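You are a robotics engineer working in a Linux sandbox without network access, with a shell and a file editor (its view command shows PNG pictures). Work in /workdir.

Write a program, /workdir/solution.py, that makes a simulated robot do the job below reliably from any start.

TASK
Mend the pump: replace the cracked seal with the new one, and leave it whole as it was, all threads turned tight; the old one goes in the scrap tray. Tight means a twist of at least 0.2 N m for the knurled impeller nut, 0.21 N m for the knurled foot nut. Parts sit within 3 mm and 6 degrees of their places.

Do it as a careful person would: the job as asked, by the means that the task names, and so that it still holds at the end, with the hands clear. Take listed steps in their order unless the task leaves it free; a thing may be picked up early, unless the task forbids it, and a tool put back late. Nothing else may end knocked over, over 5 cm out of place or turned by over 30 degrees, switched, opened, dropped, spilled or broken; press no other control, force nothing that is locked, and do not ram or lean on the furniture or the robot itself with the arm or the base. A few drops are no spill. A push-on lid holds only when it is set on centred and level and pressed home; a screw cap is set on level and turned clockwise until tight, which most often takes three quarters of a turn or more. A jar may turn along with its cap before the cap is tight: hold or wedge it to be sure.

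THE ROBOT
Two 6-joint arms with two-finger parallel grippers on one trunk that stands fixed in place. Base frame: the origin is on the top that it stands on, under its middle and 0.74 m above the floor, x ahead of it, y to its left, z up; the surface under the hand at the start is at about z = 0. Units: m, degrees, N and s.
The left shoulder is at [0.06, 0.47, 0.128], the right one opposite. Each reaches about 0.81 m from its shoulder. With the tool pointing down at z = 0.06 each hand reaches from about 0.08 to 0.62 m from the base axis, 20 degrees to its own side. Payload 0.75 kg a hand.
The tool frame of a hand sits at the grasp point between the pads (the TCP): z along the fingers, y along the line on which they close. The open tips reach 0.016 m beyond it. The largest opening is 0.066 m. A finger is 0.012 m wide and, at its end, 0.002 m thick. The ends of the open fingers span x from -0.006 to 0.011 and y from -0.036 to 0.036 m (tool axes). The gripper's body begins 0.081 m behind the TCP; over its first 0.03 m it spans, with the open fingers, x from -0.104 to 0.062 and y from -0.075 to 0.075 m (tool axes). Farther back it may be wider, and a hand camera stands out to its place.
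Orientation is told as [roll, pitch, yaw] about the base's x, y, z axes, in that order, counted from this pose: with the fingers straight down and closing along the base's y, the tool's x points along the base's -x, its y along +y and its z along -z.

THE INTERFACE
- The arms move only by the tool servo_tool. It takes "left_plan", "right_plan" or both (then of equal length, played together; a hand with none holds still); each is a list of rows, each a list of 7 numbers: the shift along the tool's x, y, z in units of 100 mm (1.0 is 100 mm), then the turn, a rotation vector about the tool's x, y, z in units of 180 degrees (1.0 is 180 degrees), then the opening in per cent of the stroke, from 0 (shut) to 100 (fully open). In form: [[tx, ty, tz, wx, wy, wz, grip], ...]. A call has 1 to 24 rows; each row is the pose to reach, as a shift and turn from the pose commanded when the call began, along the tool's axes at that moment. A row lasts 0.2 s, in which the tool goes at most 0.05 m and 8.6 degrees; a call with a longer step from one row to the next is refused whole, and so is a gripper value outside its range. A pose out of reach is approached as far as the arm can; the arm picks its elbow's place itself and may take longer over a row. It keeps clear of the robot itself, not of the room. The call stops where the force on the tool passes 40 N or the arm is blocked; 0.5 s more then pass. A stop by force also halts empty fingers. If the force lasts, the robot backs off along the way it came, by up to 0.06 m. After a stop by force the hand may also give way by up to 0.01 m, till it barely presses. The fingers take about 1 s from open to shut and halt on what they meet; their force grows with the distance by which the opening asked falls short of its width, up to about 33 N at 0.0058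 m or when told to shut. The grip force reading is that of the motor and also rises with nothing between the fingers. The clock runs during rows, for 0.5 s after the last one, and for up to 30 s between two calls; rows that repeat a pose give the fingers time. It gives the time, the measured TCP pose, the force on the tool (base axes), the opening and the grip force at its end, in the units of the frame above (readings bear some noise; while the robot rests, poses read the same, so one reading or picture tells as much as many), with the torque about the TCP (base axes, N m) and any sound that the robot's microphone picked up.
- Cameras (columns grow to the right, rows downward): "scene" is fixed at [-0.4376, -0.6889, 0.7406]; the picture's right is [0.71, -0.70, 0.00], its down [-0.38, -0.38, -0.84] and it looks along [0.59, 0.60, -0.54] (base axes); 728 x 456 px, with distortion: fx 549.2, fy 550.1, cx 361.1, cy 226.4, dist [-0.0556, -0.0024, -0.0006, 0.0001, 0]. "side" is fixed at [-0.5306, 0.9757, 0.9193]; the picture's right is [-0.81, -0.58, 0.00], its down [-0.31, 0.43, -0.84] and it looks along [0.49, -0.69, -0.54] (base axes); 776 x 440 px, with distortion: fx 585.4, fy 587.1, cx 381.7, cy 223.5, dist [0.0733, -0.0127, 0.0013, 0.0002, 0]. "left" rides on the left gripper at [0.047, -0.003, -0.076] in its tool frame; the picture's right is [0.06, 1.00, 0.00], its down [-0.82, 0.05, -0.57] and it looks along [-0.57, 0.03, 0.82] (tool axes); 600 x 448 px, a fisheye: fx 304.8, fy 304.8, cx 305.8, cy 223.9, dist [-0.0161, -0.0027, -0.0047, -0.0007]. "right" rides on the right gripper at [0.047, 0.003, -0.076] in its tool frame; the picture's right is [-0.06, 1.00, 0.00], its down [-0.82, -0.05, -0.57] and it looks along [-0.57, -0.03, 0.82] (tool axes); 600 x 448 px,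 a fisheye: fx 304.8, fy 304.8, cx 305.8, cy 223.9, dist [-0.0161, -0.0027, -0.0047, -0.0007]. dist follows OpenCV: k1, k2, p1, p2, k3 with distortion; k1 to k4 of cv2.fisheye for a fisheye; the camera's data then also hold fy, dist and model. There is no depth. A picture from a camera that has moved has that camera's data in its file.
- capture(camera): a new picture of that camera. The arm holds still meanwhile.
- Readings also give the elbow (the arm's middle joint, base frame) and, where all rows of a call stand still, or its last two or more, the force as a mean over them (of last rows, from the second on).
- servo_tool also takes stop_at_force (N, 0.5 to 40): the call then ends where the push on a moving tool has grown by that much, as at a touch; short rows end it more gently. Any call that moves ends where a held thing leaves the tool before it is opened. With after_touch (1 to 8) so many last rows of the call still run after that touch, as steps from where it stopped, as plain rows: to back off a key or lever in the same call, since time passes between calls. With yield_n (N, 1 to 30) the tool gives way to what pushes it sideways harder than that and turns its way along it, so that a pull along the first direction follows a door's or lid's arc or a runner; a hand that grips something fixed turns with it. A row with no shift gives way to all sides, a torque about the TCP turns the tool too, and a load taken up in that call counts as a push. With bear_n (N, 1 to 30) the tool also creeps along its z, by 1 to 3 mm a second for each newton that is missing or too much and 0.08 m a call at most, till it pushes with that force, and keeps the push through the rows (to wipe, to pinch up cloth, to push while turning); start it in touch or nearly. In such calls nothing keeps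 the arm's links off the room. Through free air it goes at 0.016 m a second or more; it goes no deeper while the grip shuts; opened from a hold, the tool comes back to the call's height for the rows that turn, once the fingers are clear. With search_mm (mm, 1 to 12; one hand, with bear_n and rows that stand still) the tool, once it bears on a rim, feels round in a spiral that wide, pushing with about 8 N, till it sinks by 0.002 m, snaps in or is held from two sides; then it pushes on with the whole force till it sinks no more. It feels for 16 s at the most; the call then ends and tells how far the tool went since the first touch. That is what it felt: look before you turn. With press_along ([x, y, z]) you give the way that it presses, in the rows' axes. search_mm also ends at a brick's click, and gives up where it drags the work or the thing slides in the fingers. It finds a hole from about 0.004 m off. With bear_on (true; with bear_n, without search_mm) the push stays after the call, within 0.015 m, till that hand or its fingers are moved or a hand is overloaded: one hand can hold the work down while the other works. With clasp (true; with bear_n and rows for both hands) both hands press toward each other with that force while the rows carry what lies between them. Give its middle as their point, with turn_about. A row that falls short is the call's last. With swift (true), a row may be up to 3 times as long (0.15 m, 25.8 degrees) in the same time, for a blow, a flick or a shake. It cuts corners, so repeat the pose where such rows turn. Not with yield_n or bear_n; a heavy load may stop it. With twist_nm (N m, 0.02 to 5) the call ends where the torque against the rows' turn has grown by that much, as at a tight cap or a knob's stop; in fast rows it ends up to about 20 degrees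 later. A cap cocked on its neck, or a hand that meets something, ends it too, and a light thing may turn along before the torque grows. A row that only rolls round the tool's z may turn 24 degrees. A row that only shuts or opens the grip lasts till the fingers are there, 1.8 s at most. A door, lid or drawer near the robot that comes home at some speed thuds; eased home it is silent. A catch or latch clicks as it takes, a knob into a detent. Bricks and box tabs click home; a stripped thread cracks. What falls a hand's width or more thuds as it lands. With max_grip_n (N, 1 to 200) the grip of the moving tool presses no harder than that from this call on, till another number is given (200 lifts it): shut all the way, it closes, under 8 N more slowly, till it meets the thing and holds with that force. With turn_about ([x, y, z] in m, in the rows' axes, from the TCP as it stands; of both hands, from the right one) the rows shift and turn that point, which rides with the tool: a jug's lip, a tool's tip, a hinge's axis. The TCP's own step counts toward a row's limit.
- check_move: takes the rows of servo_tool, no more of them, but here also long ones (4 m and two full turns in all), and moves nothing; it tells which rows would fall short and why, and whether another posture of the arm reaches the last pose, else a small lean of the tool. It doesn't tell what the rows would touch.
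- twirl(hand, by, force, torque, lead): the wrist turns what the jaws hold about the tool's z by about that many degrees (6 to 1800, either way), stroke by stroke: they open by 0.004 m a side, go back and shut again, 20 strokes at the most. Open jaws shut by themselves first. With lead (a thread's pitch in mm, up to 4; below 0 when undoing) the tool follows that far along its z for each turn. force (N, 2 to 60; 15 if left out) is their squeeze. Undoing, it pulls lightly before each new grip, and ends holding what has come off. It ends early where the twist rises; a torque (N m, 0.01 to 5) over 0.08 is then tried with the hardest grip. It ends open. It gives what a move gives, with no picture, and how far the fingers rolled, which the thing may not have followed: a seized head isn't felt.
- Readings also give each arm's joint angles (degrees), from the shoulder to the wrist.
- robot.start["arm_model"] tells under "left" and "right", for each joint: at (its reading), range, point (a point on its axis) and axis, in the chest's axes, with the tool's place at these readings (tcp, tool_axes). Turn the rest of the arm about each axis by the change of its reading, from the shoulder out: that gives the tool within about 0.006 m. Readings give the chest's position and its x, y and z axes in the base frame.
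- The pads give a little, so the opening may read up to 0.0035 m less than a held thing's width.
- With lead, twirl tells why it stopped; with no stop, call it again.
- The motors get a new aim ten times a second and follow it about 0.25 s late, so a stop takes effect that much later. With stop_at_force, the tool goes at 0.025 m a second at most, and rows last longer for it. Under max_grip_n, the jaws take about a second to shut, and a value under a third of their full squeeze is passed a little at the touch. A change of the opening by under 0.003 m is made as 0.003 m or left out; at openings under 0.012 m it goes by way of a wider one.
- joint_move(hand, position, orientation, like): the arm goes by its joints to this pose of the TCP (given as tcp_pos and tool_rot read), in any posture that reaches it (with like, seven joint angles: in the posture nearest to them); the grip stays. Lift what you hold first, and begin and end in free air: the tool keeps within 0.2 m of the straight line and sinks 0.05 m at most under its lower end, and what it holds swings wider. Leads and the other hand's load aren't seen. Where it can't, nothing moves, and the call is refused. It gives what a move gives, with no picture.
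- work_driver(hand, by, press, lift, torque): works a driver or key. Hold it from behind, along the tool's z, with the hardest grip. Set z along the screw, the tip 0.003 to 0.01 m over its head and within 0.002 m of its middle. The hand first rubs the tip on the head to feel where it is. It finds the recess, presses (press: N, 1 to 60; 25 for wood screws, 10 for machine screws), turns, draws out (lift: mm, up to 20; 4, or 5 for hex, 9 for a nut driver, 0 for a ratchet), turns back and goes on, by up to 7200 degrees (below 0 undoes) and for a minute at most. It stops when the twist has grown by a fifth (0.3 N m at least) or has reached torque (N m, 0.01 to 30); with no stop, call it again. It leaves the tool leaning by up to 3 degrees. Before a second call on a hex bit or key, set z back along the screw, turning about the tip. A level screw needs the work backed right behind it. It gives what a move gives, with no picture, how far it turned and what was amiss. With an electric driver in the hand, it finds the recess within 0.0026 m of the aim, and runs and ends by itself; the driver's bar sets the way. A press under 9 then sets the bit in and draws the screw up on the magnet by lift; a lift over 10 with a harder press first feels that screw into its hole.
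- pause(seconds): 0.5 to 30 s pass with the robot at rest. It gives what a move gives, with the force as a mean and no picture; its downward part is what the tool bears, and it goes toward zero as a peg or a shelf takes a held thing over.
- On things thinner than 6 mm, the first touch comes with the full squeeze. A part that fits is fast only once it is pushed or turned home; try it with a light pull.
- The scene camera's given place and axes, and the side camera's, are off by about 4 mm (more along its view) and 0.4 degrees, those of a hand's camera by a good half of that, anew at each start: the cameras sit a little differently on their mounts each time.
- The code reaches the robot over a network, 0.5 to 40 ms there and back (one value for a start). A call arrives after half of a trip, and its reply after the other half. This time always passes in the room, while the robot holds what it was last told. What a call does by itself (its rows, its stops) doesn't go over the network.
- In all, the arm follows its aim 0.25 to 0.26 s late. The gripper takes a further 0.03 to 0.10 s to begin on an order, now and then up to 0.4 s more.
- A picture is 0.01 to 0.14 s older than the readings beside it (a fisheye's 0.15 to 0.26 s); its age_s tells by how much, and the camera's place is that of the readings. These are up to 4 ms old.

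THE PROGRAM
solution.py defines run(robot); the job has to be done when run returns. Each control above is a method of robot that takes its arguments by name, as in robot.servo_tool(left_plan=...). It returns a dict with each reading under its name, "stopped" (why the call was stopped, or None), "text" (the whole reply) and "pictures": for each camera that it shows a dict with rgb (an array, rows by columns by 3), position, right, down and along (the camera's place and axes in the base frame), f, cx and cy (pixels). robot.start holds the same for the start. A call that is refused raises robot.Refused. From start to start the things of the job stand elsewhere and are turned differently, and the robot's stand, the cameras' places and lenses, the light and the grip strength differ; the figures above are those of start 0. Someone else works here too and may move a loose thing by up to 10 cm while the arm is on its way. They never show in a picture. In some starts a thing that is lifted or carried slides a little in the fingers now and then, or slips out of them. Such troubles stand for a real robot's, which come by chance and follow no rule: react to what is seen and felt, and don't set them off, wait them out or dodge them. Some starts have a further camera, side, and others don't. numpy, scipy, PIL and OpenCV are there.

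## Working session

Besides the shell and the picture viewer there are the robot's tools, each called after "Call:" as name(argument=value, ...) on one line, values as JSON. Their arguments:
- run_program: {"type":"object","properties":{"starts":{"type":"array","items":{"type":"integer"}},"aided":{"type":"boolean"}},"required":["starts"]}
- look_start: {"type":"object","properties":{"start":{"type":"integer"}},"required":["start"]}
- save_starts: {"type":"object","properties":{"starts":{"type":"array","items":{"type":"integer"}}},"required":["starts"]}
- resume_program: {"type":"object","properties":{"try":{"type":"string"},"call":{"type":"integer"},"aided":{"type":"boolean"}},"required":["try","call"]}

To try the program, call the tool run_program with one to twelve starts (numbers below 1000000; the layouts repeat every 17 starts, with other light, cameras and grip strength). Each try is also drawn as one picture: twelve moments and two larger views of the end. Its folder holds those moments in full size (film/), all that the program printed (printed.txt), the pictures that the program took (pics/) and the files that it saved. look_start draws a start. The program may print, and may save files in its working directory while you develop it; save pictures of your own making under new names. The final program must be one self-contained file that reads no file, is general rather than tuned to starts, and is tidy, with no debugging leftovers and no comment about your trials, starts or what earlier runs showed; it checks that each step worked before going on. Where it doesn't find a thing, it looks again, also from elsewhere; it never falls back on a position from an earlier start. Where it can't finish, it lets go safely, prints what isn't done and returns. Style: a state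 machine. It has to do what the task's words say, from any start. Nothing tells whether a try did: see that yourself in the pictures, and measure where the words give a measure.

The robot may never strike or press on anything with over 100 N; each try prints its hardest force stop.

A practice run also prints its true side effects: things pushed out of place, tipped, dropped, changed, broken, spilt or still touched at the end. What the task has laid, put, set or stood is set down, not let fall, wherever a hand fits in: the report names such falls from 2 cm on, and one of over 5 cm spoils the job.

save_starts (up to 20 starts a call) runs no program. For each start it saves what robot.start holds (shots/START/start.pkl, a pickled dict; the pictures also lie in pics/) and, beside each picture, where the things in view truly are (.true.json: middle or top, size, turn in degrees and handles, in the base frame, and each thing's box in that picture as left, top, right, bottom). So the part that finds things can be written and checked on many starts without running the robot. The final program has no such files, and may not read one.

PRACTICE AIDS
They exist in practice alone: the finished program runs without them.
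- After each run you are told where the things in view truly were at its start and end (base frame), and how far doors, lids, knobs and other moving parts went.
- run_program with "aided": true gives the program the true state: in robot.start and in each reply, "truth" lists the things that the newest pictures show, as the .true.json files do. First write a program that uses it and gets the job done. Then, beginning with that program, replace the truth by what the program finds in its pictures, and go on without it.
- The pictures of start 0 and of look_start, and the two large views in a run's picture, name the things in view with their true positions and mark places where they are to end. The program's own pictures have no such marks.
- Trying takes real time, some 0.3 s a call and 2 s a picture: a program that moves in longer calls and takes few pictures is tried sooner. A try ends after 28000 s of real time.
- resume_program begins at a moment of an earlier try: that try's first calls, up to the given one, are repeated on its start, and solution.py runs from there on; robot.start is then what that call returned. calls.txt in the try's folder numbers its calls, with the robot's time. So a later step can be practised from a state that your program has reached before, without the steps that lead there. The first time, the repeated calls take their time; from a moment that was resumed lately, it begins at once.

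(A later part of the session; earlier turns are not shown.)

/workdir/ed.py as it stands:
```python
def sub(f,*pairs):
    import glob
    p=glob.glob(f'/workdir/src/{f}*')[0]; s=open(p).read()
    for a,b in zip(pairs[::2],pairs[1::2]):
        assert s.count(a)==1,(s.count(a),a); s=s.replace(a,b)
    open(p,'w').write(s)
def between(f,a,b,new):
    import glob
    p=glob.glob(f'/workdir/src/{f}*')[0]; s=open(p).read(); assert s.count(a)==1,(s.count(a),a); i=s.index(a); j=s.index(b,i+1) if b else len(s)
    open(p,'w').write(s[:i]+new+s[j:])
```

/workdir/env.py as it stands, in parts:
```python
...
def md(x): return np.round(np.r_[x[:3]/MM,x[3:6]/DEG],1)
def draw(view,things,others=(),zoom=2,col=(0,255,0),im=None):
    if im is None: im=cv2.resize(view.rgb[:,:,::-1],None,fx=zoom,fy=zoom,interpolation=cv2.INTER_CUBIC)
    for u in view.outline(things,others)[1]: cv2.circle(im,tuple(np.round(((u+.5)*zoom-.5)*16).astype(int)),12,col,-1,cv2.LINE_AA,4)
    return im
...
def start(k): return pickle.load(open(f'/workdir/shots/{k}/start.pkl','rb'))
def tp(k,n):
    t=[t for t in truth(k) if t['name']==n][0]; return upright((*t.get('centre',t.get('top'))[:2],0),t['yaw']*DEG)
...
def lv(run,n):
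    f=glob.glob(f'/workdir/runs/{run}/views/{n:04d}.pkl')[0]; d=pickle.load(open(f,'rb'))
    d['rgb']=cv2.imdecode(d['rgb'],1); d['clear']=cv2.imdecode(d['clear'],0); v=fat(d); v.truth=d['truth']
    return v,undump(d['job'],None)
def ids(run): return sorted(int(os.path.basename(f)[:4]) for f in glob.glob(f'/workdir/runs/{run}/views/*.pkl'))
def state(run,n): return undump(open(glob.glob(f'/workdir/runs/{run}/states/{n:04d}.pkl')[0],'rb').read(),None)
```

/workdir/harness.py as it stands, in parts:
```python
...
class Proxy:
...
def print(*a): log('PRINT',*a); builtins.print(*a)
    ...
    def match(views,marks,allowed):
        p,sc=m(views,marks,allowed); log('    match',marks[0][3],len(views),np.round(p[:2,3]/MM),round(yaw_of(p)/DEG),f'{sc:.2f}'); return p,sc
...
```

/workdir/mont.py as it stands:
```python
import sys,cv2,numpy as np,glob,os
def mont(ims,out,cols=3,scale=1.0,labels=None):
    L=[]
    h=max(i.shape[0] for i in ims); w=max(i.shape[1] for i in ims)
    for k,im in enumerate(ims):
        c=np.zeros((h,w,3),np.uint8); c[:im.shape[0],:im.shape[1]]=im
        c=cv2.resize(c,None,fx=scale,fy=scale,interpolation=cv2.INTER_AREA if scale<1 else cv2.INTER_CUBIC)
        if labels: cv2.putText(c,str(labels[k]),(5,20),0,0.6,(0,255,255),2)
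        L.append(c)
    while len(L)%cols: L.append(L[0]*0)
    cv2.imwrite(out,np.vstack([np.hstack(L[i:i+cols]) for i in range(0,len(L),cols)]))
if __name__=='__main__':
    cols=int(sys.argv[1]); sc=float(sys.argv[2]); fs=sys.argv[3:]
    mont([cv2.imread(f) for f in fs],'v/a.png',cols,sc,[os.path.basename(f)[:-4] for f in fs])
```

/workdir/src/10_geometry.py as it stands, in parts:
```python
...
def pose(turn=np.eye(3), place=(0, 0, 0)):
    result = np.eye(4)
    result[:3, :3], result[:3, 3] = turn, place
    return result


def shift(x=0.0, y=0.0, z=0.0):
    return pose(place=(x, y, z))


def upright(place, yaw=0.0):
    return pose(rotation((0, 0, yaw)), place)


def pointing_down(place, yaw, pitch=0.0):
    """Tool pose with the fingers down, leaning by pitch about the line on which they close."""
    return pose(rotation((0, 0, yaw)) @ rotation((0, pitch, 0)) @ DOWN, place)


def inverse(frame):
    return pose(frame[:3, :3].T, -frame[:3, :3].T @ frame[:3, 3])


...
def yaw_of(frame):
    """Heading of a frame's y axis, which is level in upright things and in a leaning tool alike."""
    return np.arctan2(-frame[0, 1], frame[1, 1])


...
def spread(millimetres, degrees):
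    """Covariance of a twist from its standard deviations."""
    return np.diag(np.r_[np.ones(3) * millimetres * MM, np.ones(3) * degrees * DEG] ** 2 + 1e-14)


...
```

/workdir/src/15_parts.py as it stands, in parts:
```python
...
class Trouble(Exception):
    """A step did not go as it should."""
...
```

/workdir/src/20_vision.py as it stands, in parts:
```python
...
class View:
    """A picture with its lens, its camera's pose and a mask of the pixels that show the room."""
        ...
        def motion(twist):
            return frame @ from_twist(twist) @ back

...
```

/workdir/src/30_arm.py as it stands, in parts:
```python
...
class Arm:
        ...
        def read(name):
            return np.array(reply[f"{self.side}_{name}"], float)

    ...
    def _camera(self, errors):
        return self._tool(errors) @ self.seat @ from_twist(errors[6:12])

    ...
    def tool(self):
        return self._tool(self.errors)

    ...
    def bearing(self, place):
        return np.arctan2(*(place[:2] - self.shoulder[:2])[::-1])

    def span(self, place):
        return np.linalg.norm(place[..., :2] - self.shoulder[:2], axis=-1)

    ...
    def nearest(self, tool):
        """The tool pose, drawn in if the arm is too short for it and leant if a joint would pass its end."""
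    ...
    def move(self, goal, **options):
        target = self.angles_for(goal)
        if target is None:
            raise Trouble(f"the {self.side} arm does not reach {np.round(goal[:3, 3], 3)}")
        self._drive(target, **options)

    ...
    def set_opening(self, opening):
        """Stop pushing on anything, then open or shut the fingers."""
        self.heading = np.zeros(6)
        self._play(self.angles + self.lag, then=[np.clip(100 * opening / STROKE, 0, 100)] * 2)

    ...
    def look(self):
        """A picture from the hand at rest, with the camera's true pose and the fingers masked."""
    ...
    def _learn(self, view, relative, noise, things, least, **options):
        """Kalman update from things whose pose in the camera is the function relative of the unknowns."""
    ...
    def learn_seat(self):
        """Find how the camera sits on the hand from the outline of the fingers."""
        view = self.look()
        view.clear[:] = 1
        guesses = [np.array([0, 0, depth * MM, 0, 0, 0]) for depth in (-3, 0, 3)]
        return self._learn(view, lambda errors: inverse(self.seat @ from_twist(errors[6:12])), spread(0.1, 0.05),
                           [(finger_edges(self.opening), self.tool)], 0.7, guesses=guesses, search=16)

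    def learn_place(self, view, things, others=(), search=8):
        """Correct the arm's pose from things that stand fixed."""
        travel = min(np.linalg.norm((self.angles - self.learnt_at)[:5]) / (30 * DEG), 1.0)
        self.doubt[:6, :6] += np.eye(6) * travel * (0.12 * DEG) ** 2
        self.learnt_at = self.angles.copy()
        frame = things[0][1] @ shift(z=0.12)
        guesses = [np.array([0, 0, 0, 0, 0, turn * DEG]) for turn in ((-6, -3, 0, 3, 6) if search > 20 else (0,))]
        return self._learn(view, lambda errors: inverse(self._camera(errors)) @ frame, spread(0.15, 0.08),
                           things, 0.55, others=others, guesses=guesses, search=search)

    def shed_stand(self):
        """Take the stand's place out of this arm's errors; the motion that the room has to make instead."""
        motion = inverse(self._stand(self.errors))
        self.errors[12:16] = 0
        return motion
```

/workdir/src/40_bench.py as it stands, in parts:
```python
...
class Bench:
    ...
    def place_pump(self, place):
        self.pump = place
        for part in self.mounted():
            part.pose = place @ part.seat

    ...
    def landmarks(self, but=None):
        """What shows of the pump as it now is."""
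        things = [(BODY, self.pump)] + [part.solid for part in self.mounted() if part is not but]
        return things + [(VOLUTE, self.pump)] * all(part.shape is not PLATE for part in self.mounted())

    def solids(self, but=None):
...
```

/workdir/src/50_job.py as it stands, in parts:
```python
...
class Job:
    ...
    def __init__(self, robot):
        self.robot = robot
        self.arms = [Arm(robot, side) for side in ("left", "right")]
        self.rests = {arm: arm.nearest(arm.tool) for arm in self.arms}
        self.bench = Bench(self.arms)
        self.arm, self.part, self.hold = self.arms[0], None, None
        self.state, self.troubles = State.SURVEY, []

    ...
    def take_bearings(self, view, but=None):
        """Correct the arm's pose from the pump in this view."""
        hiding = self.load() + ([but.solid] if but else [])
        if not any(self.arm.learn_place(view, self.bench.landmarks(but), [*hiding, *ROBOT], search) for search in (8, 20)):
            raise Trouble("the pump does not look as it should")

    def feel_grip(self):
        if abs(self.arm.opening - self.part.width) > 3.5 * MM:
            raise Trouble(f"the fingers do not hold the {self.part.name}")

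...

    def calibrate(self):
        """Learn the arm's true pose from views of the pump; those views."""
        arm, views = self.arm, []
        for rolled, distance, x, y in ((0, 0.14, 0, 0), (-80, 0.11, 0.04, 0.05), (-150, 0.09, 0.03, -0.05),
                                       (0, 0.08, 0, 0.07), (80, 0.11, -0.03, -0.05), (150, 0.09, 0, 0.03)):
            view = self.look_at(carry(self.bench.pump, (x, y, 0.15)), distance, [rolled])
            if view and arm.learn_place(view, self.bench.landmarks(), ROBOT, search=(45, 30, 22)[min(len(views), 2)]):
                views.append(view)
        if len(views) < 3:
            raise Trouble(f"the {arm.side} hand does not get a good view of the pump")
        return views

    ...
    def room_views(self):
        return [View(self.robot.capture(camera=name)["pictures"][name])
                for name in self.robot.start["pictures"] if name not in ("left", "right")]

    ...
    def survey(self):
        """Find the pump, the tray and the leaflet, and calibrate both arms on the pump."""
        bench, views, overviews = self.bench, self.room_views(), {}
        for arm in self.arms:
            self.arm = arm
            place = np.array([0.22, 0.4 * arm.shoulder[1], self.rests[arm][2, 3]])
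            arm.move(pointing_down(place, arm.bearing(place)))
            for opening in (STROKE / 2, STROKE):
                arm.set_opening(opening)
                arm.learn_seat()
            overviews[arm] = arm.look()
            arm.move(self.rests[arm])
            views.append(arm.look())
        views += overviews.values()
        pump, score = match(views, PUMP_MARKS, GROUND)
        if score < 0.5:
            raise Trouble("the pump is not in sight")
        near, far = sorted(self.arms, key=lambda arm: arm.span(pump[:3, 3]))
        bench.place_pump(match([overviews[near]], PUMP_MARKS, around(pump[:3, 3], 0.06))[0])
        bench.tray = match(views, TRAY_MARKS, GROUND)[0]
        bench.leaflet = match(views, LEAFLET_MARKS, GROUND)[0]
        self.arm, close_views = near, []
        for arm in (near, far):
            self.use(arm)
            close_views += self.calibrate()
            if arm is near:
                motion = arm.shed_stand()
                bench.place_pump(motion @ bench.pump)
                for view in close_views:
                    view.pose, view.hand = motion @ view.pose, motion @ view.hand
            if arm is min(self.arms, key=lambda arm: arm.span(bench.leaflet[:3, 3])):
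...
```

```bash
cd /workdir && awk '$1<=56' runs/020_start43/log.txt | cut -c1-150 | grep -v "fit \[\]"; echo; awk '$1<=50' runs/020_start39/log.txt | cut -c1-150| grep -v "fit \[\]"; python3 -c "
exec(open('env.py').read())
for k in range(17):
    s=start(k); print(k,s['left_tcp_pos'],s['right_tcp_pos'])
for r in ('020_start43','020_start39'):
    J=state(r,0); print([np.round(a.tool[:3,3],3) for a in J.arms])"
```

```text
   0      0 == SURVEY None [0s]
   6      5   look left [219. 189. 322.] rolled 0 tilt 0
   9      8   look left [220. 189. 323.] rolled 0 tilt 0
  11      9   look left [220. 189. 323.] rolled 0 tilt 0
  14     12   look left [274.  86. 323.] rolled -61 tilt 1
  18     17   look right [ 219. -189.  323.] rolled 0 tilt 0
  21     20   look right [ 219. -189.  324.] rolled 0 tilt 0
  23     21   look right [ 219. -189.  324.] rolled 0 tilt 0
  26     25   look right [ 258. -125.  323.] rolled 60 tilt 1
  26     25     match orange 6 [150.   5.] -8 1.67
  26     25     match orange 1 [130.  25.] -4 0.24
  26     25     match red 6 [ 215. -245.] 80 3.29
  26     25     match ink 6 [470. 175.] -100 1.45
  29     30   look left [124.  52. 285.] rolled -0 tilt 1
  29     30     fit ['BODY'] sup 0.50 n 660 6.9 -13.3 1.5 -2.4 0.8 2.7
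  32     34   look left [154.  69. 262.] rolled -83 tilt 0
  32     34     fit ['BODY'] sup 0.35 n 578 11.9 -25.7 2.7 -6.3 -2.3 2.0
  35     38   look left [149. -20. 246.] rolled -151 tilt 16
  35     38     fit ['BODY'] sup 0.86 n 539 13.0 -20.1 -3.8 0.4 1.4 2.8
  38     44   look left [131. 111. 227.] rolled -1 tilt 0
  38     44     fit ['BODY'] sup 0.83 n 647 -10.3 -0.8 0.7 -0.4 1.1 0.0
  41     48   look left [118.  10. 256.] rolled 82 tilt 15
  41     48     fit ['BODY'] sup 0.84 n 542 -0.2 -0.9 -0.1 -0.1 -0.1 0.0
  44     51   look left [144.  41. 241.] rolled 150 tilt 0
  44     51     fit ['BODY'] sup 0.86 n 584 -0.2 -0.8 0.4 -0.1 -0.0 -0.0
  48     59   look left [347. 219. 258.] rolled 2 tilt 1
  48     59     match ink 1 [480. 170.] -96 0.44
  48     59     fit ['LEAFLET_BOARD'] sup 1.00 n 151 0.2 4.0 3.3 -0.1 -0.1 2.4
  48     59     fit ['LEAFLET_BOARD'] sup 0.84 n 159 -4.3 -1.8 1.9 -0.2 0.3 0.1
  50     64    !! servo_tool stopped in row 10 (right hand): the arm was blocked (hand on the other arm); the commanded pose is now the measured one
  50     64 PRINT survey: stopped in row 10 (right hand): the arm was blocked (hand on the other arm); the commanded pose is now the measured one
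  50     64   FOUND pump (array([140. ,   1.3,   0.7]), np.float64(-0.8))
  50     64   FOUND tray (array([ 215., -245.,    0.]), np.float64(80.0))
  50     64   FOUND leaflet (array([473.9, 174.1,   0. ]), np.float64(-97.6))
  50     64   FOUND seal None
  50     64   ERR left [ 1.3 -0.1 -0.6 -1.7  0.1  1.6] 2.3 1.4 1.3 0.0 0.4 -0.0 [0. 0. 0.] 0.0
  50     64   ERR right [0. 0. 0. 0. 0. 0.] 0.0 1.3 1.7 -0.1 -0.0 0.2 [0. 0. 0.] 0.0
  50     64 == RECOVER None [64s]
  53     67 == SURVEY None [67s]

   0      0 == SURVEY None [0s]
   6      5   look left [221. 186. 361.] rolled -0 tilt 0
   9      8   look left [221. 186. 361.] rolled -0 tilt 0
  11      9   look left [220. 186. 361.] rolled -0 tilt 0
  14     12   look left [287. 302. 366.] rolled -36 tilt 1
  18     17   look right [ 219. -184.  322.] rolled 0 tilt 1
  21     20   look right [ 219. -184.  322.] rolled 0 tilt 1
  23     21   look right [ 219. -184.  322.] rolled 0 tilt 1
  26     25   look right [ 291. -471.  326.] rolled -1 tilt 1
  26     25     match orange 6 [155. 155.] -4 1.66
  26     25     match orange 1 [180. 170.] 4 0.52
  26     25     match red 6 [ 225. -115.] -88 3.54
  26     25     match ink 6 [560. 380.] -96 1.60
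  29     29   look left [168. 200. 293.] rolled -1 tilt 1
  29     29     fit ['BODY'] sup 0.38 n 656 -11.1 -14.6 -0.4 -3.1 0.4 -3.1
  32     34   look left [197. 213. 257.] rolled -84 tilt 1
  32     34     fit ['BODY'] sup 0.48 n 410 -17.1 -11.4 -5.0 -0.9 1.9 -3.3
  35     37   look left [214. 102. 234.] rolled -151 tilt 1
  35     37     fit ['BODY'] sup 0.42 n 643 -15.5 -11.5 -5.0 0.6 0.1 -0.1
  38     43   look left [166. 254. 231.] rolled -0 tilt 1
  38     43     fit ['BODY'] sup 0.28 n 628 -15.2 -6.3 1.0 -0.6 1.7 3.4
  41     48   look left [172. 127. 256.] rolled 83 tilt 2
  41     48     fit ['BODY'] sup 0.48 n 598 -12.2 -12.3 -4.1 0.6 -1.5 -4.6
  44     51   look left [192. 189. 241.] rolled 151 tilt 0
  44     51     fit ['BODY'] sup 0.36 n 645 -14.5 -10.3 2.8 -1.2 2.1 -5.3
  44     51 PRINT survey: the left hand does not get a good view of the pump
  44     51   FOUND pump (array([180., 170.,   0.]), np.float64(4.0))
  44     51   FOUND tray (array([ 225., -115.,    0.]), np.float64(-88.0))
  44     51   FOUND leaflet (array([560., 380.,   0.]), np.float64(-96.0))
  44     51   FOUND seal None
  44     51   ERR left [0. 0. 0. 0. 0. 0.] -0.2 1.2 3.5 -0.1 0.2 0.0 [0. 0. 0.] 0.0
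  44     51   ERR right [0. 0. 0. 0. 0. 0.] 0.1 -0.0 -1.0 -0.1 -0.1 0.2 [0. 0. 0.] 0.0
  44     51 == RECOVER None [54s]
  48     61 == SURVEY None [60s]
0 [0.3172, 0.3739, 0.3248] [0.3008, -0.4702, 0.3255]
1 [0.3007, 0.4698, 0.3244] [0.2715, -0.2266, 0.3242]
2 [0.2763, 0.0838, 0.3232] [0.2637, -0.1177, 0.323]
3 [0.3014, 0.4696, 0.3501] [0.3057, -0.2847, 0.3551]
4 [0.3007, 0.4699, 0.325] [0.2548, -0.1353, 0.3233]
5 [0.3554, 0.4845, 0.3243] [0.3003, -0.4704, 0.3249]
6 [0.2871, 0.2067, 0.3235] [0.3005, -0.4699, 0.3249]
7 [0.2968, 0.1924, 0.3239] [0.3008, -0.4697, 0.3249]
8 [0.2805, 0.2165, 0.3242] [0.3009, -0.47, 0.3255]
9 [0.2726, 0.0956, 0.3232] [0.3035, -0.1807, 0.3234]
10 [0.2971, 0.1914, 0.3236] [0.3007, -0.47, 0.3251]
11 [0.2732, 0.094, 0.3228] [0.2587, -0.1281, 0.3233]
12 [0.3009, 0.4704, 0.3248] [0.2936, -0.2986, 0.3244]
13 [0.3056, 0.2858, 0.3242] [0.3006, -0.4702, 0.3251]
14 [0.2983, 0.3895, 0.3613] [0.3009, -0.4697, 0.3253]
15 [0.2778, 0.2191, 0.3241] [0.277, -0.0816, 0.3229]
16 [0.2698, 0.1036, 0.3236] [0.2547, -0.1359, 0.3237]
[array([0.279, 0.077, 0.323]), array([ 0.26 , -0.125,  0.323])]
[array([0.289, 0.302, 0.363]), array([ 0.3  , -0.47 ,  0.325])]
```

```bash
cd /workdir && python3 - <<'E'
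from ed import *
between('30',"    def learn_place(","    def shed_stand",'''    def learn_place(self, view, things, others=(), wide=False):
        """Correct the arm's pose from things that stand fixed; a wide search is for one that is still far off."""
        travel = min(np.linalg.norm((self.angles - self.learnt_at)[:5]) / (30 * DEG), 1.0)
        self.doubt[:6, :6] += np.eye(6) * travel * (0.12 * DEG) ** 2
        self.learnt_at = self.angles.copy()
        frame = things[0][1] @ shift(z=0.12)
        steps = np.arange(-2, 3) if wide else [0]
        guesses = [np.array([0.011 * x, 0.011 * y, 0, 0, 0, 3 * DEG * turn]) for x, y, turn in product(steps, repeat=3)]
        return self._learn(view, lambda errors: inverse(self._camera(errors)) @ frame, spread(0.15, 0.08),
                           things, 0.6, others=others, guesses=guesses, search=22 if wide else 8)

''')
between('50',"        if not any(self.arm.learn_place(","    def feel_grip",'''        if not any(self.arm.learn_place(view, self.bench.landmarks(but), hiding + ROBOT, wide) for wide in (False, True)):
            raise Trouble("the pump does not look as it should")

''')
sub('50',"ROBOT, search=(45, 30, 22)[min(len(views), 2)]):","ROBOT, wide=len(views) < 3):",
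"self.rests = {arm: arm.nearest(arm.tool) for arm in self.arms}","self.rests = {arm: arm.nearest(pointing_down((0.3, arm.shoulder[1], max(arm.tool[2, 3], 0.32)), 0))\n                      for arm in self.arms}")
between('50',"        bench, views, overviews =","        bench.tray = match(views",'''        bench, views = self.bench, self.room_views()
        for self.arm in self.arms:
            self.arm.move(self.rests[self.arm])
        for self.arm in self.arms:
            views += self.overview()
        pump, score = match(views, PUMP_MARKS, GROUND)
        if score < 0.5:
            raise Trouble("the pump is not in sight")
        bench.place_pump(pump)
''')
sub('50',"        self.arm, close_views = near, []\n","        near, far = sorted(self.arms, key=lambda arm: arm.span(pump[:3, 3]))\n        self.arm, close_views = near, []\n",
"    def calibrate(self):",'''    def overview(self):
        """Learn how the camera sits on the hand; views of the bench from high up, the last from the rest."""
        arm, views = self.arm, []
        place = np.array([0.22, 0.4 * arm.shoulder[1], self.rests[arm][2, 3]])
        arm.move(arm.nearest(pointing_down(place, arm.bearing(place))))
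        for opening in (STROKE / 2, STROKE):
            arm.set_opening(opening)
            arm.learn_seat()
        views.append(arm.look())
        arm.move(self.rests[arm])
        return [*views, arm.look()]

    def calibrate(self):''')
E
cat > l6.py <<'E'
exec(open('env.py').read())
import copy
rng=np.random.default_rng(0)
for run,k in (('020_start39',5),('020_start43',9),('020_start48',14),('020_start36',2),('019_start34',0),('018_start18',1),('018_start30',13)):
    out=[]
    for n in ids(run)[8:10]:
      for rep in range(3):
        v,J=lv(run,n); a=J.arm; B=J.bench
        if n!=ids(run)[8] and np.abs(a.errors[:6]).max()>0: continue
        B.place_pump(tp(k,'suction plate')@upright((*rng.uniform(-14,14,2)*MM,0),(90+rng.uniform(-7,7))*DEG))
        fits=[]; f0=View.fit
        def f(s,*a,**k): r=f0(s,*a,**k); fits.append(r); return r
        View.fit=f; t=time.time(); ok=a.learn_place(v,B.landmarks(),ROBOT,True); View.fit=f0
        out.append(f'{fits[-1].support:.2f}')
    print(run,out,round(time.time()-t,1),flush=True)
E
python3 l6.py
```

```text
020_start39 ['0.78', '0.78', '0.78', '0.49', '0.50', '0.47'] 1.5
020_start43 ['0.79', '0.79', '0.79', '0.77', '0.77', '0.78'] 2.1
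020_start48 ['0.86', '0.86', '0.86'] 2.2
020_start36 ['0.77', '0.78', '0.78'] 2.4
019_start34 ['0.78', '0.78', '0.79'] 2.4
018_start18 ['0.85', '0.85', '0.85'] 2.3
018_start30 ['0.82', '0.83', '0.82'] 2.5
```

```bash
cd /workdir && grep -E "FOUND" runs/020_start36/log.txt | cut -c1-120; grep -B6 -A12 "PRINT fetch" runs/020_start36/log.txt | cut -c1-130; grep -B32 -A4 "PRINT check" runs/020_start36/log.txt | cut -c1-130; for r in 020_start36 020_start48; do grep -A4 "== CHECK" runs/$r/log.txt | grep -E "CHECK|fit" | grep -v BODY | cut -c1-90 | paste - - ; done
```

```text
  70     93   FOUND pump (array([141.1,  52.5,  -0.1]), np.float64(0.6))
  70     93   FOUND tray (array([ 222. , -206.8,    0. ]), np.float64(-89.4))
  70     93   FOUND leaflet (array([584.2, 240.3,   0. ]), np.float64(-89.9))
  70     93   FOUND seal (array([112.4, -81.4,   1.8]), np.float64(0.0))
 488    662     fit ['SEAL'] sup 0.79 n 103 -1.2 0.3 0.3 0.0 -0.1 -0.0
 488    662 == FETCH new seal [686s]
 494    670   look left [113. -84.  73.] rolled -6 tilt 0
 494    670     fit ['SEAL'] sup 0.83 n 103 0.3 0.5 -0.3 -0.1 -0.0 0.0
 497    672   look left [113. -83.  43.] rolled -6 tilt 0
 497    672     fit ['SEAL'] sup 0.09 n 104 1.8 -1.3 1.0 0.0 0.0 -0.0
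 497    672 PRINT fetch: the new seal is not where it was
 497    672 == RECOVER new seal [697s]
 499    674     push 0.4 1.3 -8.5 0.8 -0.1 -0.2 z 64.0 F [ 0.5 -2.6 -6.7]
 499    674 == SEARCH new seal [698s]
 505    684   look right [ 100. -116.  157.] rolled 0 tilt 1
 505    684     find new seal 505 [  37. -133.    1.]
 505    684 == FETCH new seal [706s]
 511    693   look left [  37. -134.   72.] rolled -4 tilt 12
 511    693     fit ['SEAL'] sup 0.82 n 105 0.3 1.6 -0.4 -0.3 0.0 0.0
 514    695   look left [  38. -131.   41.] rolled -4 tilt 12
 514    695     fit ['SEAL'] sup 0.79 n 105 -0.1 -0.2 -0.0 -0.2 -0.1 -0.0
 516    697     settle 0.3 -0.1 0.6 -0.2 0.2 0.1
 517    698     shut w 26.7 z 18.7 grip 33.2 [ 0.  10.8 -0.2]
 882   1100     push 0.0 0.0 -5.9 0.1 -0.1 0.0 z 179.9 F [  0.3   1.1 -21.7]
 887   1107     settle -0.6 0.5 0.9 -0.1 0.5 0.2
 888   1109     shut w 26.4 z 184.2 grip 33.2 [ 1.7 -3.8  2. ]
 889   1112     roll 320 -> 159 T 0.03 w 26.4 [140.8 118.3 183.5] [ 1.2 -4.7  2. ]
 891   1117     settle 0.8 -0.2 1.1 -0.5 0.2 0.0
 892   1118     shut w 26.0 z 183.3 grip 33.3 [ 0.7 -0.4  0.3]
 893   1123     roll 320 -> 160 T -0.01 w 26.0 [140.6 118.7 182. ] [ 0.  -0.9  1.4]
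 895   1128     settle 0.7 -0.6 0.8 -0.5 0.1 -0.0
 896   1129     shut w 26.0 z 181.9 grip 33.0 [-0.7 -1.   0.2]
 897   1132     roll 320 -> 160 T -0.03 w 26.0 [140.9 117.8 181.2] [ 1.1 -1.7  1.1]
 899   1137     settle 0.5 -0.7 1.3 -0.5 -0.1 -0.0
 900   1138     shut w 26.4 z 181.3 grip 32.8 [-0.1 -2.4  2.2]
 901   1142     roll 320 -> 159 T 0.02 w 26.4 [140.8 118.  180.2] [ 1.4 -2.3  1.4]
 903   1146     settle 0.7 -0.7 1.3 -0.5 -0.2 -0.0
 904   1148     shut w 26.0 z 180.1 grip 33.0 [ 0.4 -0.9 -0.4]
 905   1151     roll 320 -> 160 T 0.01 w 26.0 [140.8 117.9 179.2] [-0.3  0.4 -0.4]
 907   1156     settle 0.6 -0.4 1.4 -0.5 -0.2 -0.0
 908   1158     shut w 26.0 z 179.2 grip 32.9 [ 0.8 -1.3 -0.2]
 909   1162    !! servo_tool stopped in row 12 (left hand): the torque grew by the amount asked; the commanded pose is now the mea
 909   1162     roll 320 -> 95 T -0.27 w 26.0 [140.6 118.4 178.6] [ 0.6 -0.6 -0.1]
 909   1162 == TIGHTEN foot nut [1254s]
 913   1167     twist 0.02
 914   1168     settle 0.6 0.9 0.0 -0.2 -0.0 0.7
 915   1169     shut w 26.0 z 176.9 grip 33.4 [-0.7 -1.2  0.4]
 916   1170     roll 3 -> -31 T 0.28 w 26.0 [141.5 117.2 176.9] [-0.8 -2.9  0.6]
 917   1171     roll 3 -> -28 T 0.36 w 26.0 [141.5 117.2 176.9] [-1.5 -4.   1.6]
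 917   1171 PRINT foot nut: tightened to 0.34 N m
 917   1171 == CHECK foot nut [1263s]
 919   1173     push 0.6 -0.8 -1.9 0.6 0.2 0.3 z 204.9 F [ 0.9  0.  -6.7]
 921   1174   look left [142. 116. 205.] rolled -28 tilt 0
 921   1174     fit ['BODY'] sup 0.83 n 314 -0.1 -0.4 0.2 -0.1 0.0 0.0
 921   1174     fit ['FOOT_NUT'] sup 0.49 n 118 -0.3 -0.1 0.4 0.1 -0.4 0.0
 921   1174 PRINT check: the foot nut does not sit in its place
 921   1174 == RECOVER foot nut [1267s]
 923   1176     push 0.6 -1.4 0.6 -0.2 -0.1 0.0 z 236.0 F [-1.5  4.2 -6.2]
 923   1176 == SCREW_DOWN foot nut [1269s]
 927   1182   look left [141. 120. 197.] rolled -161 tilt 0
 544    723 == CHECK new seal [751s]	 548    727     fit ['SEAL'] sup 0.85 n 89 -0.3 -0.1 1.0 -0.4 -0.7 -0.0
 586    763 == CHECK impeller [800s]	 590    767     fit ['IMPELLER'] sup 0.82 n 137 -0.0 -0.6 0.5 -0.5 0.2 -0.0
 667    881 == CHECK impeller nut [934s]	 671    884     fit ['IMPELLER_NUT'] sup 0.68 n 115 -0.0 0.2 0.0 0.7 0.4 -0.0
 714    925 == CHECK suction plate [988s]	 718    929     fit ['PLATE'] sup 0.95 n 256 -0.4 -0.6 -0.6 -0.1 0.1 0.1
 753    963 == CHECK spacer [1030s]	 757    966     fit ['SPACER'] sup 0.87 n 87 -0.4 -0.0 -0.1 -0.1 -0.2 -0.0
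 796   1010 == CHECK spacer [1082s]	 800   1013     fit ['SPACER'] sup 0.92 n 86 0.7 -0.2 0.0 0.3 -0.5 -0.0
 843   1058 == CHECK strainer [1134s]	 847   1062     fit ['STRAINER'] sup 0.81 n 150 -0.7 -0.9 -0.8 -0.4 0.4 0.0
 917   1171 == CHECK foot nut [1263s]	 921   1174     fit ['FOOT_NUT'] sup 0.49 n 118 -0.3 -0.1 0.4 0.1 -0.4 0.0
 941   1197 == CHECK foot nut [1295s]	 945   1200     fit ['FOOT_NUT'] sup 0.67 n 119 0.0 0.3 -0.4 0.3 1.2 -0.0
1021   1316 == CHECK foot nut [1409s]	1025   1319     fit ['FOOT_NUT'] sup 0.66 n 119 0.4 -0.2 -0.5 -0.6 -0.3 -0.0
 471    643 == CHECK new seal [665s]	 475    646     fit ['SEAL'] sup 0.84 n 89 0.5 0.0 0.6 0.7 -1.5 -0.0
 514    686 == CHECK impeller [713s]	 518    690     fit ['IMPELLER'] sup 0.89 n 140 0.4 0.0 -0.2 -0.5 0.2 0.0
 605    812 == CHECK impeller nut [860s]	 609    816     fit ['IMPELLER_NUT'] sup 0.80 n 115 0.1 -0.1 -0.4 -0.3 0.4 0.0
 646    852 == CHECK suction plate [907s]	 650    856     fit ['PLATE'] sup 0.94 n 258 0.7 0.5 0.0 -0.1 0.1 0.1
 686    890 == CHECK spacer [953s]	 690    893     fit ['SPACER'] sup 0.86 n 87 0.8 0.5 0.2 0.1 -0.0 0.0
 732    932 == CHECK spacer [1002s]	 736    935     fit ['SPACER'] sup 0.92 n 87 0.2 0.7 0.0 -0.5 0.3 -0.0
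 774    975 == CHECK strainer [1054s]	 778    978     fit ['STRAINER'] sup 0.83 n 151 0.6 -0.6 -0.8 -0.2 0.2 -0.2
 853   1095 == CHECK foot nut [1175s]	 857   1098     fit ['FOOT_NUT'] sup 0.74 n 119 -0.1 0.0 -0.2 -0.6 0.5 0.0
 932   1213 == CHECK foot nut [1305s]	 936   1216     fit ['FOOT_NUT'] sup 0.77 n 119 -0.2 -0.2 -0.5 -0.3 0.8 0.0
```

```bash
cd /workdir && grep -A14 -E "== (LIFT_OFF|PARK|FETCH|FIT) strainer" runs/020_start36/log.txt | grep -E "==|look|hold|STRAINER" | cut -c1-110; grep -A4 "== FIT" runs/020_start*/log.txt | grep -E "hold|==" | cut -d- -f2- | cut -c1-90 | paste - - | sed 's/  */ /g'; grep -E "shut" runs/020_start48/log.txt | awk '{print $5}' | tr '\n' ' '
```

```text
 197    311 == LIFT_OFF strainer [311s]
 203    317   look left [143.  50. 202.] rolled 9 tilt 1
 207    322 == PARK strainer [320s]
 212    329   look left [181. 221.  66.] rolled -91 tilt 0
 212    329     fit ['STRAINER'] sup 0.83 n 144 -0.1 0.2 0.4 -0.1 -0.1 -0.0
 212    329     fit ['STRAINER'] sup 0.83 n 144 -0.1 0.2 0.4 -0.1 -0.1 -0.0
 212    329     hold [ 2.   0.2 42.9] tilt 0.5
 222    338   look left [183. 220.  87.] rolled -91 tilt 1
 222    338     fit ['STRAINER'] sup 0.59 n 174 6.9 0.2 -0.5 0.3 -0.0 19.2
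 222    338 == SEARCH strainer [336s]
 800   1013 == FETCH strainer [1086s]
 806   1024   look left [173. 218.  97.] rolled 86 tilt 1
 806   1024     fit ['STRAINER'] sup 0.86 n 161 -0.1 0.2 -0.6 -0.3 0.0 0.1
 809   1025   look left [174. 226.  64.] rolled 87 tilt 0
 809   1025     fit ['STRAINER'] sup 0.79 n 154 0.1 0.2 -0.3 -0.3 0.1 0.0
 815   1032 == FIT strainer [1102s]
 820   1037   look left [141.  47. 198.] rolled 9 tilt 0
 820   1037     fit ['STRAINER'] sup 0.81 n 144 0.2 -0.3 0.5 0.5 -0.2 1.3
 820   1037     fit ['STRAINER'] sup 0.83 n 144 0.2 -0.3 0.5 0.5 -0.2 1.3
 820   1037     hold [ 3.2 -0.5 42.9] tilt 1.0
 827   1043   look left [139.  50. 196.] rolled 7 tilt 1
 827   1043     fit ['STRAINER'] sup 0.78 n 144 0.0 0.0 0.1 0.1 -0.1 0.0
 827   1043     fit ['STRAINER'] sup 0.77 n 144 0.0 0.0 0.1 0.1 -0.1 0.0
 827   1043     hold [ 3.2 -0.5 43.1] tilt 1.1
runs/020_start36/log.txt: 518 699 == FIT new seal [720s]	 523 704 hold [ 0.8 0. 19.1] tilt 10.4
runs/020_start36/log.txt: 560 739 == FIT impeller [766s]	 565 744 hold [ 2.2 -0.1 31.6] tilt 0.4
runs/020_start36/log.txt: 606 783 == FIT impeller nut [821s]	 611 789 hold [-1.7 0.2 17.9] tilt 0.8
runs/020_start36/log.txt: 687 900 == FIT suction plate [954s]	 692 905 hold [ 2.4 0. 24.5] tilt 0.1
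runs/020_start36/log.txt: 730 941 == FIT spacer [1003s]	 735 946 hold [ 1.5 0. 19. ] tilt 0.5
runs/020_start36/log.txt: 773 985 == FIT spacer [1052s]	 778 993 hold [ 1.1 0.1 20.2] tilt 0.7
runs/020_start36/log.txt: 815 1032 == FIT strainer [1102s]	 820 1037 hold [ 3.2 -0.5 42.9] tilt 1.0
runs/020_start36/log.txt: 862 1076 == FIT foot nut [1152s]	 867 1084 hold [-0.3 0.1 26.5] tilt 0.5
runs/020_start36/log.txt: 958 1214 == FIT foot nut [1312s]	 964 1223 hold [-1.6 0.1 26.5] tilt 0.1
runs/020_start48/log.txt: 449 623 == FIT new seal [641s]	 454 627 hold [-0.9 0.2 21.3] tilt 13.9
runs/020_start48/log.txt: 487 661 == FIT impeller [682s]	 492 666 hold [ 2. -0.1 31.2] tilt 0.5
runs/020_start48/log.txt: 534 705 == FIT impeller nut [732s]	 539 712 hold [ 0.2 0.1 18.9] tilt 0.8
runs/020_start48/log.txt: 625 832 == FIT suction plate [880s]	 630 838 hold [ 1.5 -0.1 25.7] tilt 0.4
runs/020_start48/log.txt: 663 869 == FIT spacer [924s]	 668 874 hold [ 2.1 -0.1 19.8] tilt 0.1
runs/020_start48/log.txt: 704 906 == FIT spacer [972s]	 709 911 hold [ 1.2 -0. 18.3] tilt 0.2
runs/020_start48/log.txt: 749 949 == FIT strainer [1020s]	 754 957 hold [ 1.8 -0.2 43.6] tilt 0.9
runs/020_start48/log.txt: 792 994 == FIT foot nut [1071s]	 797 1000 hold [-0.1 -0. 27.7] tilt 0.6
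runs/020_start48/log.txt: 873 1114 == FIT foot nut [1193s]	 879 1124 hold [-0.4 0.1 27.6] tilt 1.1
26.5 25.9 26.5 26.2 25.9 26.5 25.9 26.2 25.9 26.5 25.9 26.2 26.5 25.9 30.8 16.5 16.2 45.1 24.6 24.3 24.6 24.6 24.3 24.6 24.6 24.8 22.7 27.8 28.1 26.7 23.0 24.8 24.3 24.3 24.6 24.3 24.6 24.6 24.8 45.1 16.2 16.7 30.8 25.9 26.5 26.5 25.9 26.5 26.2 25.9 26.5 25.9 26.2 26.5 26.2 25.9 26.5 26.2 26.2 26.5 
```

View /workdir/runs/020_start48/film.png

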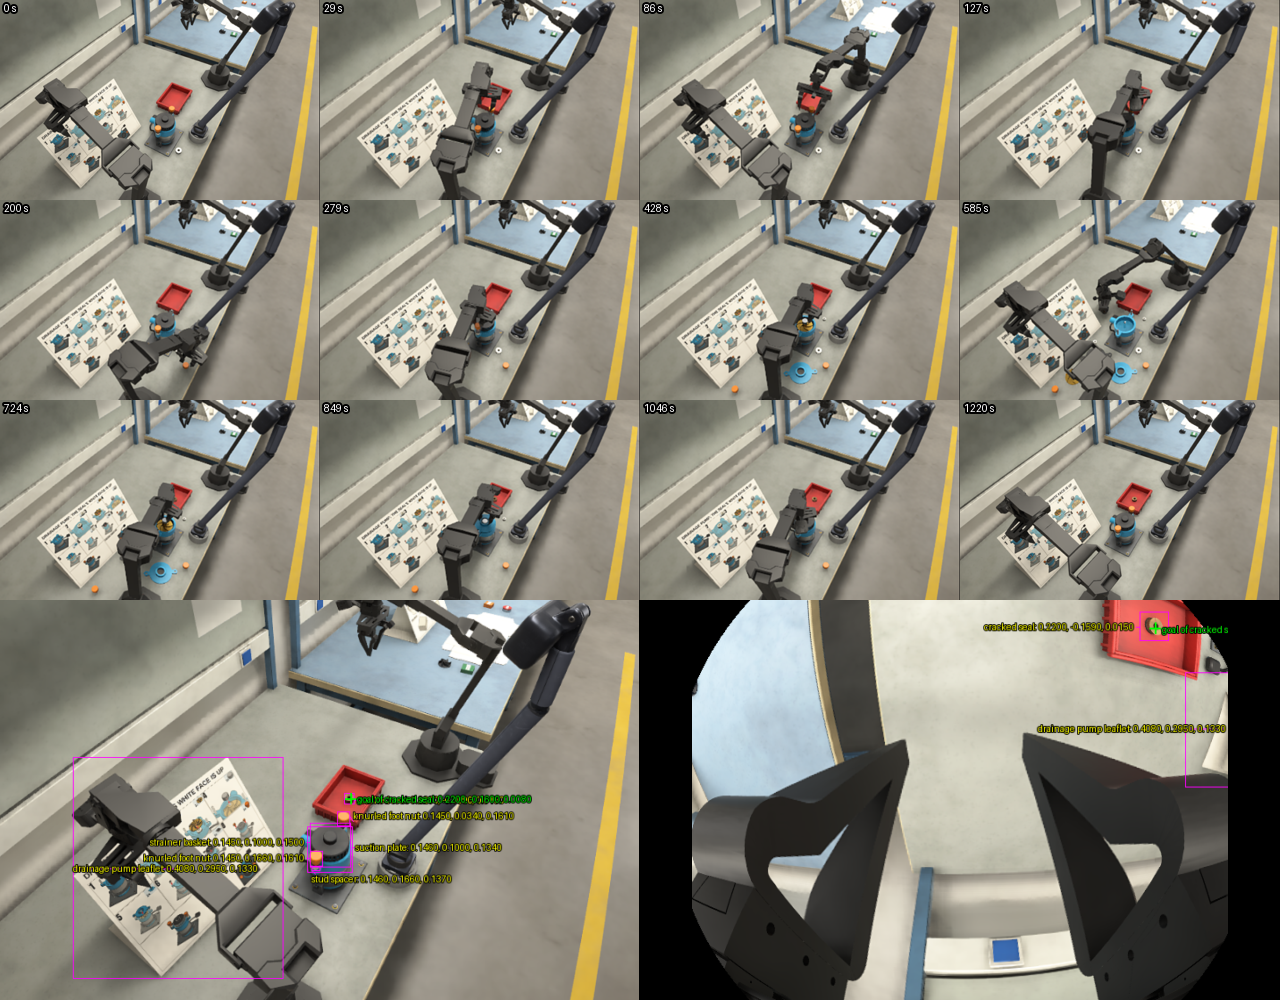

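```bash
cd /workdir && cat > l7.py <<'E'
exec(open('env.py').read())
v,J=lv('020_start36',222); p=J.part; B=J.bench
a=draw(v,[p.solid],zoom=2)
print(np.round(p.pose[:3,3]/MM,1),yaw_of(p.pose)/DEG)
for d,s in ((.006,None),(.003,None)):
    near=p.pose; scale=v.focal[0]/np.linalg.norm(near[:3,3]-v.pose[:3,3])
    fit=v.fit([p.solid],near,spread([d/MM/2]*2+[3],[.5,.5,20]),B.solids(p),[np.r_[np.zeros(5),t] for t in np.arange(-4,5)*d/.12],int(d*scale)+2); print(md(fit.twist),fit.support)
    if d==.006: b=draw(v,[(p.shape,fit.motion@near)],zoom=2)
cv2.imwrite('v/a.png',np.hstack([a[:700,150:1050],b[:700,150:1050]]))
E
python3 l7.py
```

```text
[181.1 219.5  -0.2] 115.9712913706105
6.9 0.2 -0.5 0.3 -0.0 19.2 0.5862068965517241
1.7 0.3 -0.5 -0.1 0.1 17.9 0.21637426900584794
```

View /workdir/v/a.png

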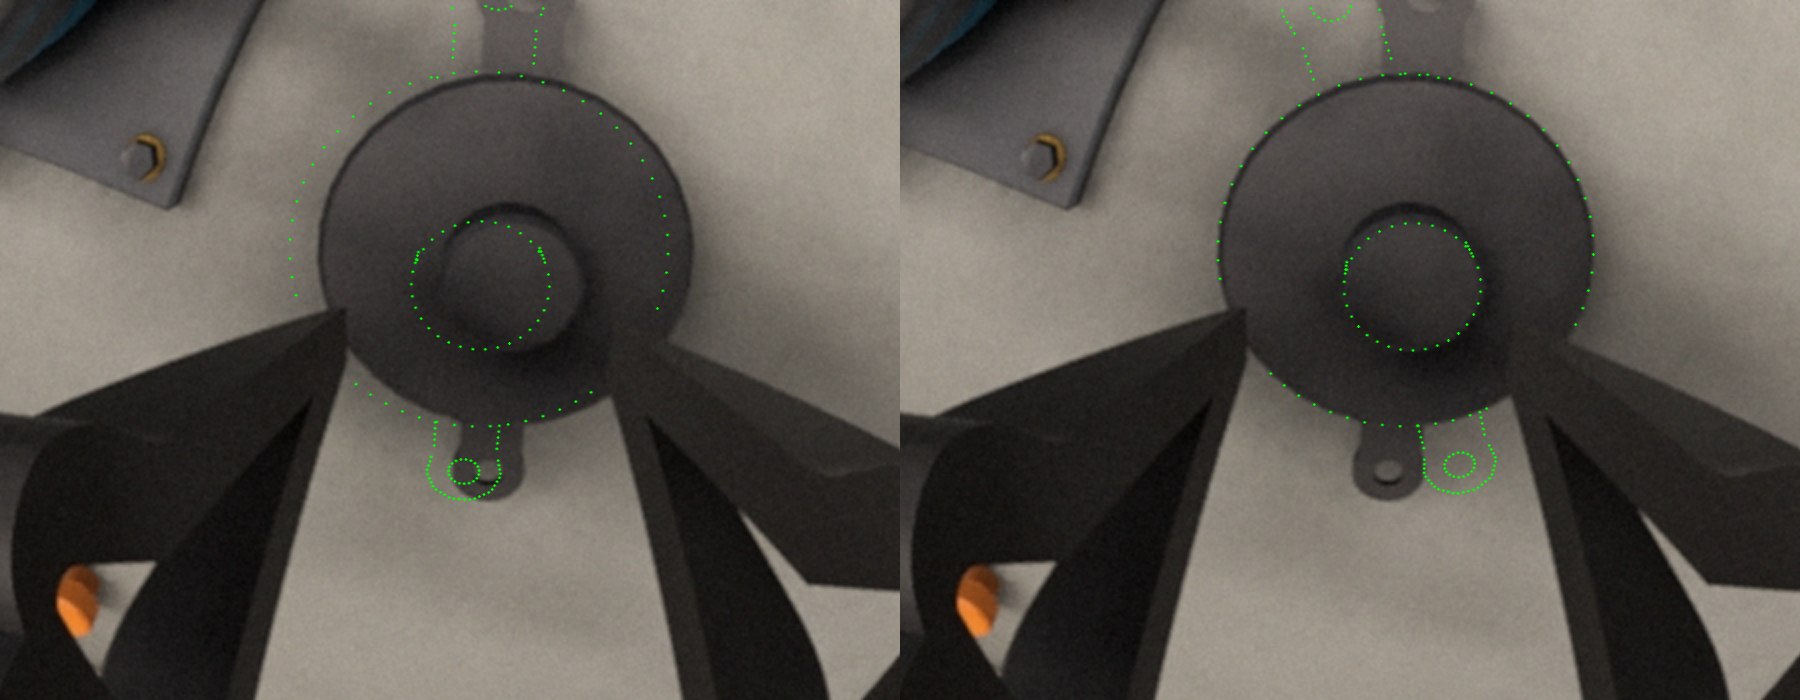

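```bash
cd /workdir && awk '$1>=212 && $1<=224' runs/020_start36/log.txt | cut -c1-130; for r in 020_start36 020_start48 019_start34; do grep -B2 -E "== (LIFT_OFF|UNSCREW|FETCH)" runs/$r/log.txt | grep -A1 "look.* [0-9]\{2\}\.\] " | grep fit | cut -c1-90; done
```

```text
 212    329   look left [181. 221.  66.] rolled -91 tilt 0
 212    329     fit ['STRAINER'] sup 0.83 n 144 -0.1 0.2 0.4 -0.1 -0.1 -0.0
 212    329     fit ['STRAINER'] sup 0.83 n 144 -0.1 0.2 0.4 -0.1 -0.1 -0.0
 212    329     hold [ 2.   0.2 42.9] tilt 0.5
 213    330     settle -0.3 -0.1 -0.1 0.3 0.1 -0.4
 214    331     push 0.6 0.1 0.7 0.2 -0.1 0.7 z 49.2 F [ 1.5 -0.6  5.5]
 215    332     push -0.1 -1.0 0.3 -0.3 -0.0 -0.4 z 46.6 F [ 0.7 -1.3  4.5]
 216    333     push -0.4 0.1 -0.1 -0.0 0.1 -0.2 z 44.1 F [-0.3 -1.5  4.3]
 217    334     push 0.1 -0.1 0.8 -0.1 0.1 -0.1 z 42.7 F [-0.4 -0.8  8.1]
 218    335     push 0.1 -0.4 2.6 -0.2 0.0 0.1 z 42.3 F [ 0.2  0.2 16.5]
 220    337     push -0.0 -0.9 -0.3 -0.0 0.1 -0.2 z 87.3 F [-0.5  0.2 -7.6]
 222    338   look left [183. 220.  87.] rolled -91 tilt 1
 222    338     fit ['STRAINER'] sup 0.59 n 174 6.9 0.2 -0.5 0.3 -0.0 19.2
 222    338 == SEARCH strainer [336s]
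 129    194     fit ['FOOT_NUT'] sup 0.74 n 119 -1.2 0.1 -0.3 -0.1 0.0 -0.0
 197    311     fit ['FOOT_NUT'] sup 0.66 n 119 0.1 0.2 0.2 -0.0 0.0 0.0
 253    378     fit ['SPACER'] sup 0.85 n 98 -0.2 -0.9 -0.2 0.0 0.0 0.0
 281    409     fit ['SPACER'] sup 0.76 n 97 -0.5 0.1 0.4 -0.1 0.2 0.0
 310    439     fit ['PLATE'] sup 0.93 n 283 0.4 -0.0 0.1 0.1 0.1 0.1
 376    544     fit ['IMPELLER_NUT'] sup 0.71 n 116 -0.5 0.1 -1.9 -0.0 -0.0 -0.0
 400    570     fit ['IMPELLER'] sup 0.79 n 150 -0.3 0.1 0.1 0.2 0.2 0.0
 428    598     fit ['SEAL'] sup 0.87 n 102 -0.2 -0.5 0.1 -0.2 -0.0 0.0
 457    632     fit ['SEAL'] sup 0.90 n 103 -0.9 -0.1 -0.2 -0.2 0.0 -0.0
 488    662     fit ['SEAL'] sup 0.79 n 103 -1.2 0.3 0.3 0.0 -0.1 -0.0
 131    199     fit ['FOOT_NUT'] sup 0.80 n 119 -1.6 -1.9 0.0 -0.0 -0.1 -0.0
 188    294     fit ['FOOT_NUT'] sup 0.82 n 119 1.0 -0.6 0.6 0.0 0.1 0.0
 211    321     fit ['STRAINER'] sup 0.90 n 173 1.0 -0.1 0.2 -0.3 -0.1 -0.2
 237    350     fit ['SPACER'] sup 0.77 n 98 0.5 0.3 -1.0 -0.0 -0.0 -0.0
 263    376     fit ['SPACER'] sup 0.86 n 98 -0.1 -1.1 0.5 0.0 0.0 0.0
 288    402     fit ['PLATE'] sup 0.92 n 281 0.2 1.4 -0.5 0.1 -0.1 -0.1
 351    510     fit ['IMPELLER_NUT'] sup 0.74 n 115 0.3 -0.6 -0.7 -0.1 -0.0 -0.0
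 378    537     fit ['IMPELLER'] sup 0.85 n 155 -0.4 0.9 -0.3 0.1 -0.2 0.0
 403    564     fit ['SEAL'] sup 0.94 n 103 -0.4 0.7 0.3 -0.2 -0.1 -0.0
 437    606     fit ['SEAL'] sup 0.89 n 102 0.7 1.0 0.3 -0.2 -0.0 -0.0
 129    195     fit ['FOOT_NUT'] sup 0.72 n 119 0.5 -0.9 0.5 -0.2 0.0 -0.0
 187    296     fit ['FOOT_NUT'] sup 0.72 n 119 -1.0 -0.8 0.6 -0.1 -0.1 0.0
 211    322     fit ['STRAINER'] sup 0.78 n 170 0.5 -0.9 0.0 -0.3 -0.0 -0.1
 239    354     fit ['SPACER'] sup 0.77 n 97 0.8 0.7 -0.4 -0.1 -0.0 0.0
 264    383     fit ['SPACER'] sup 0.81 n 97 -0.3 0.0 -0.5 -0.1 0.0 0.0
 288    409     fit ['PLATE'] sup 0.90 n 282 0.2 -0.2 -0.8 0.2 0.1 0.1
 345    506     fit ['IMPELLER_NUT'] sup 0.59 n 115 -0.5 0.3 -0.2 0.0 -0.0 0.0
 368    529     fit ['IMPELLER'] sup 0.88 n 152 1.0 -1.1 0.1 -0.4 -0.1 -0.0
 394    554     fit ['SEAL'] sup 0.87 n 104 0.8 -3.0 0.9 -0.1 -0.0 -0.0
 448    619     fit ['SEAL'] sup 0.84 n 96 1.0 0.2 0.4 -0.2 0.0 0.0
```

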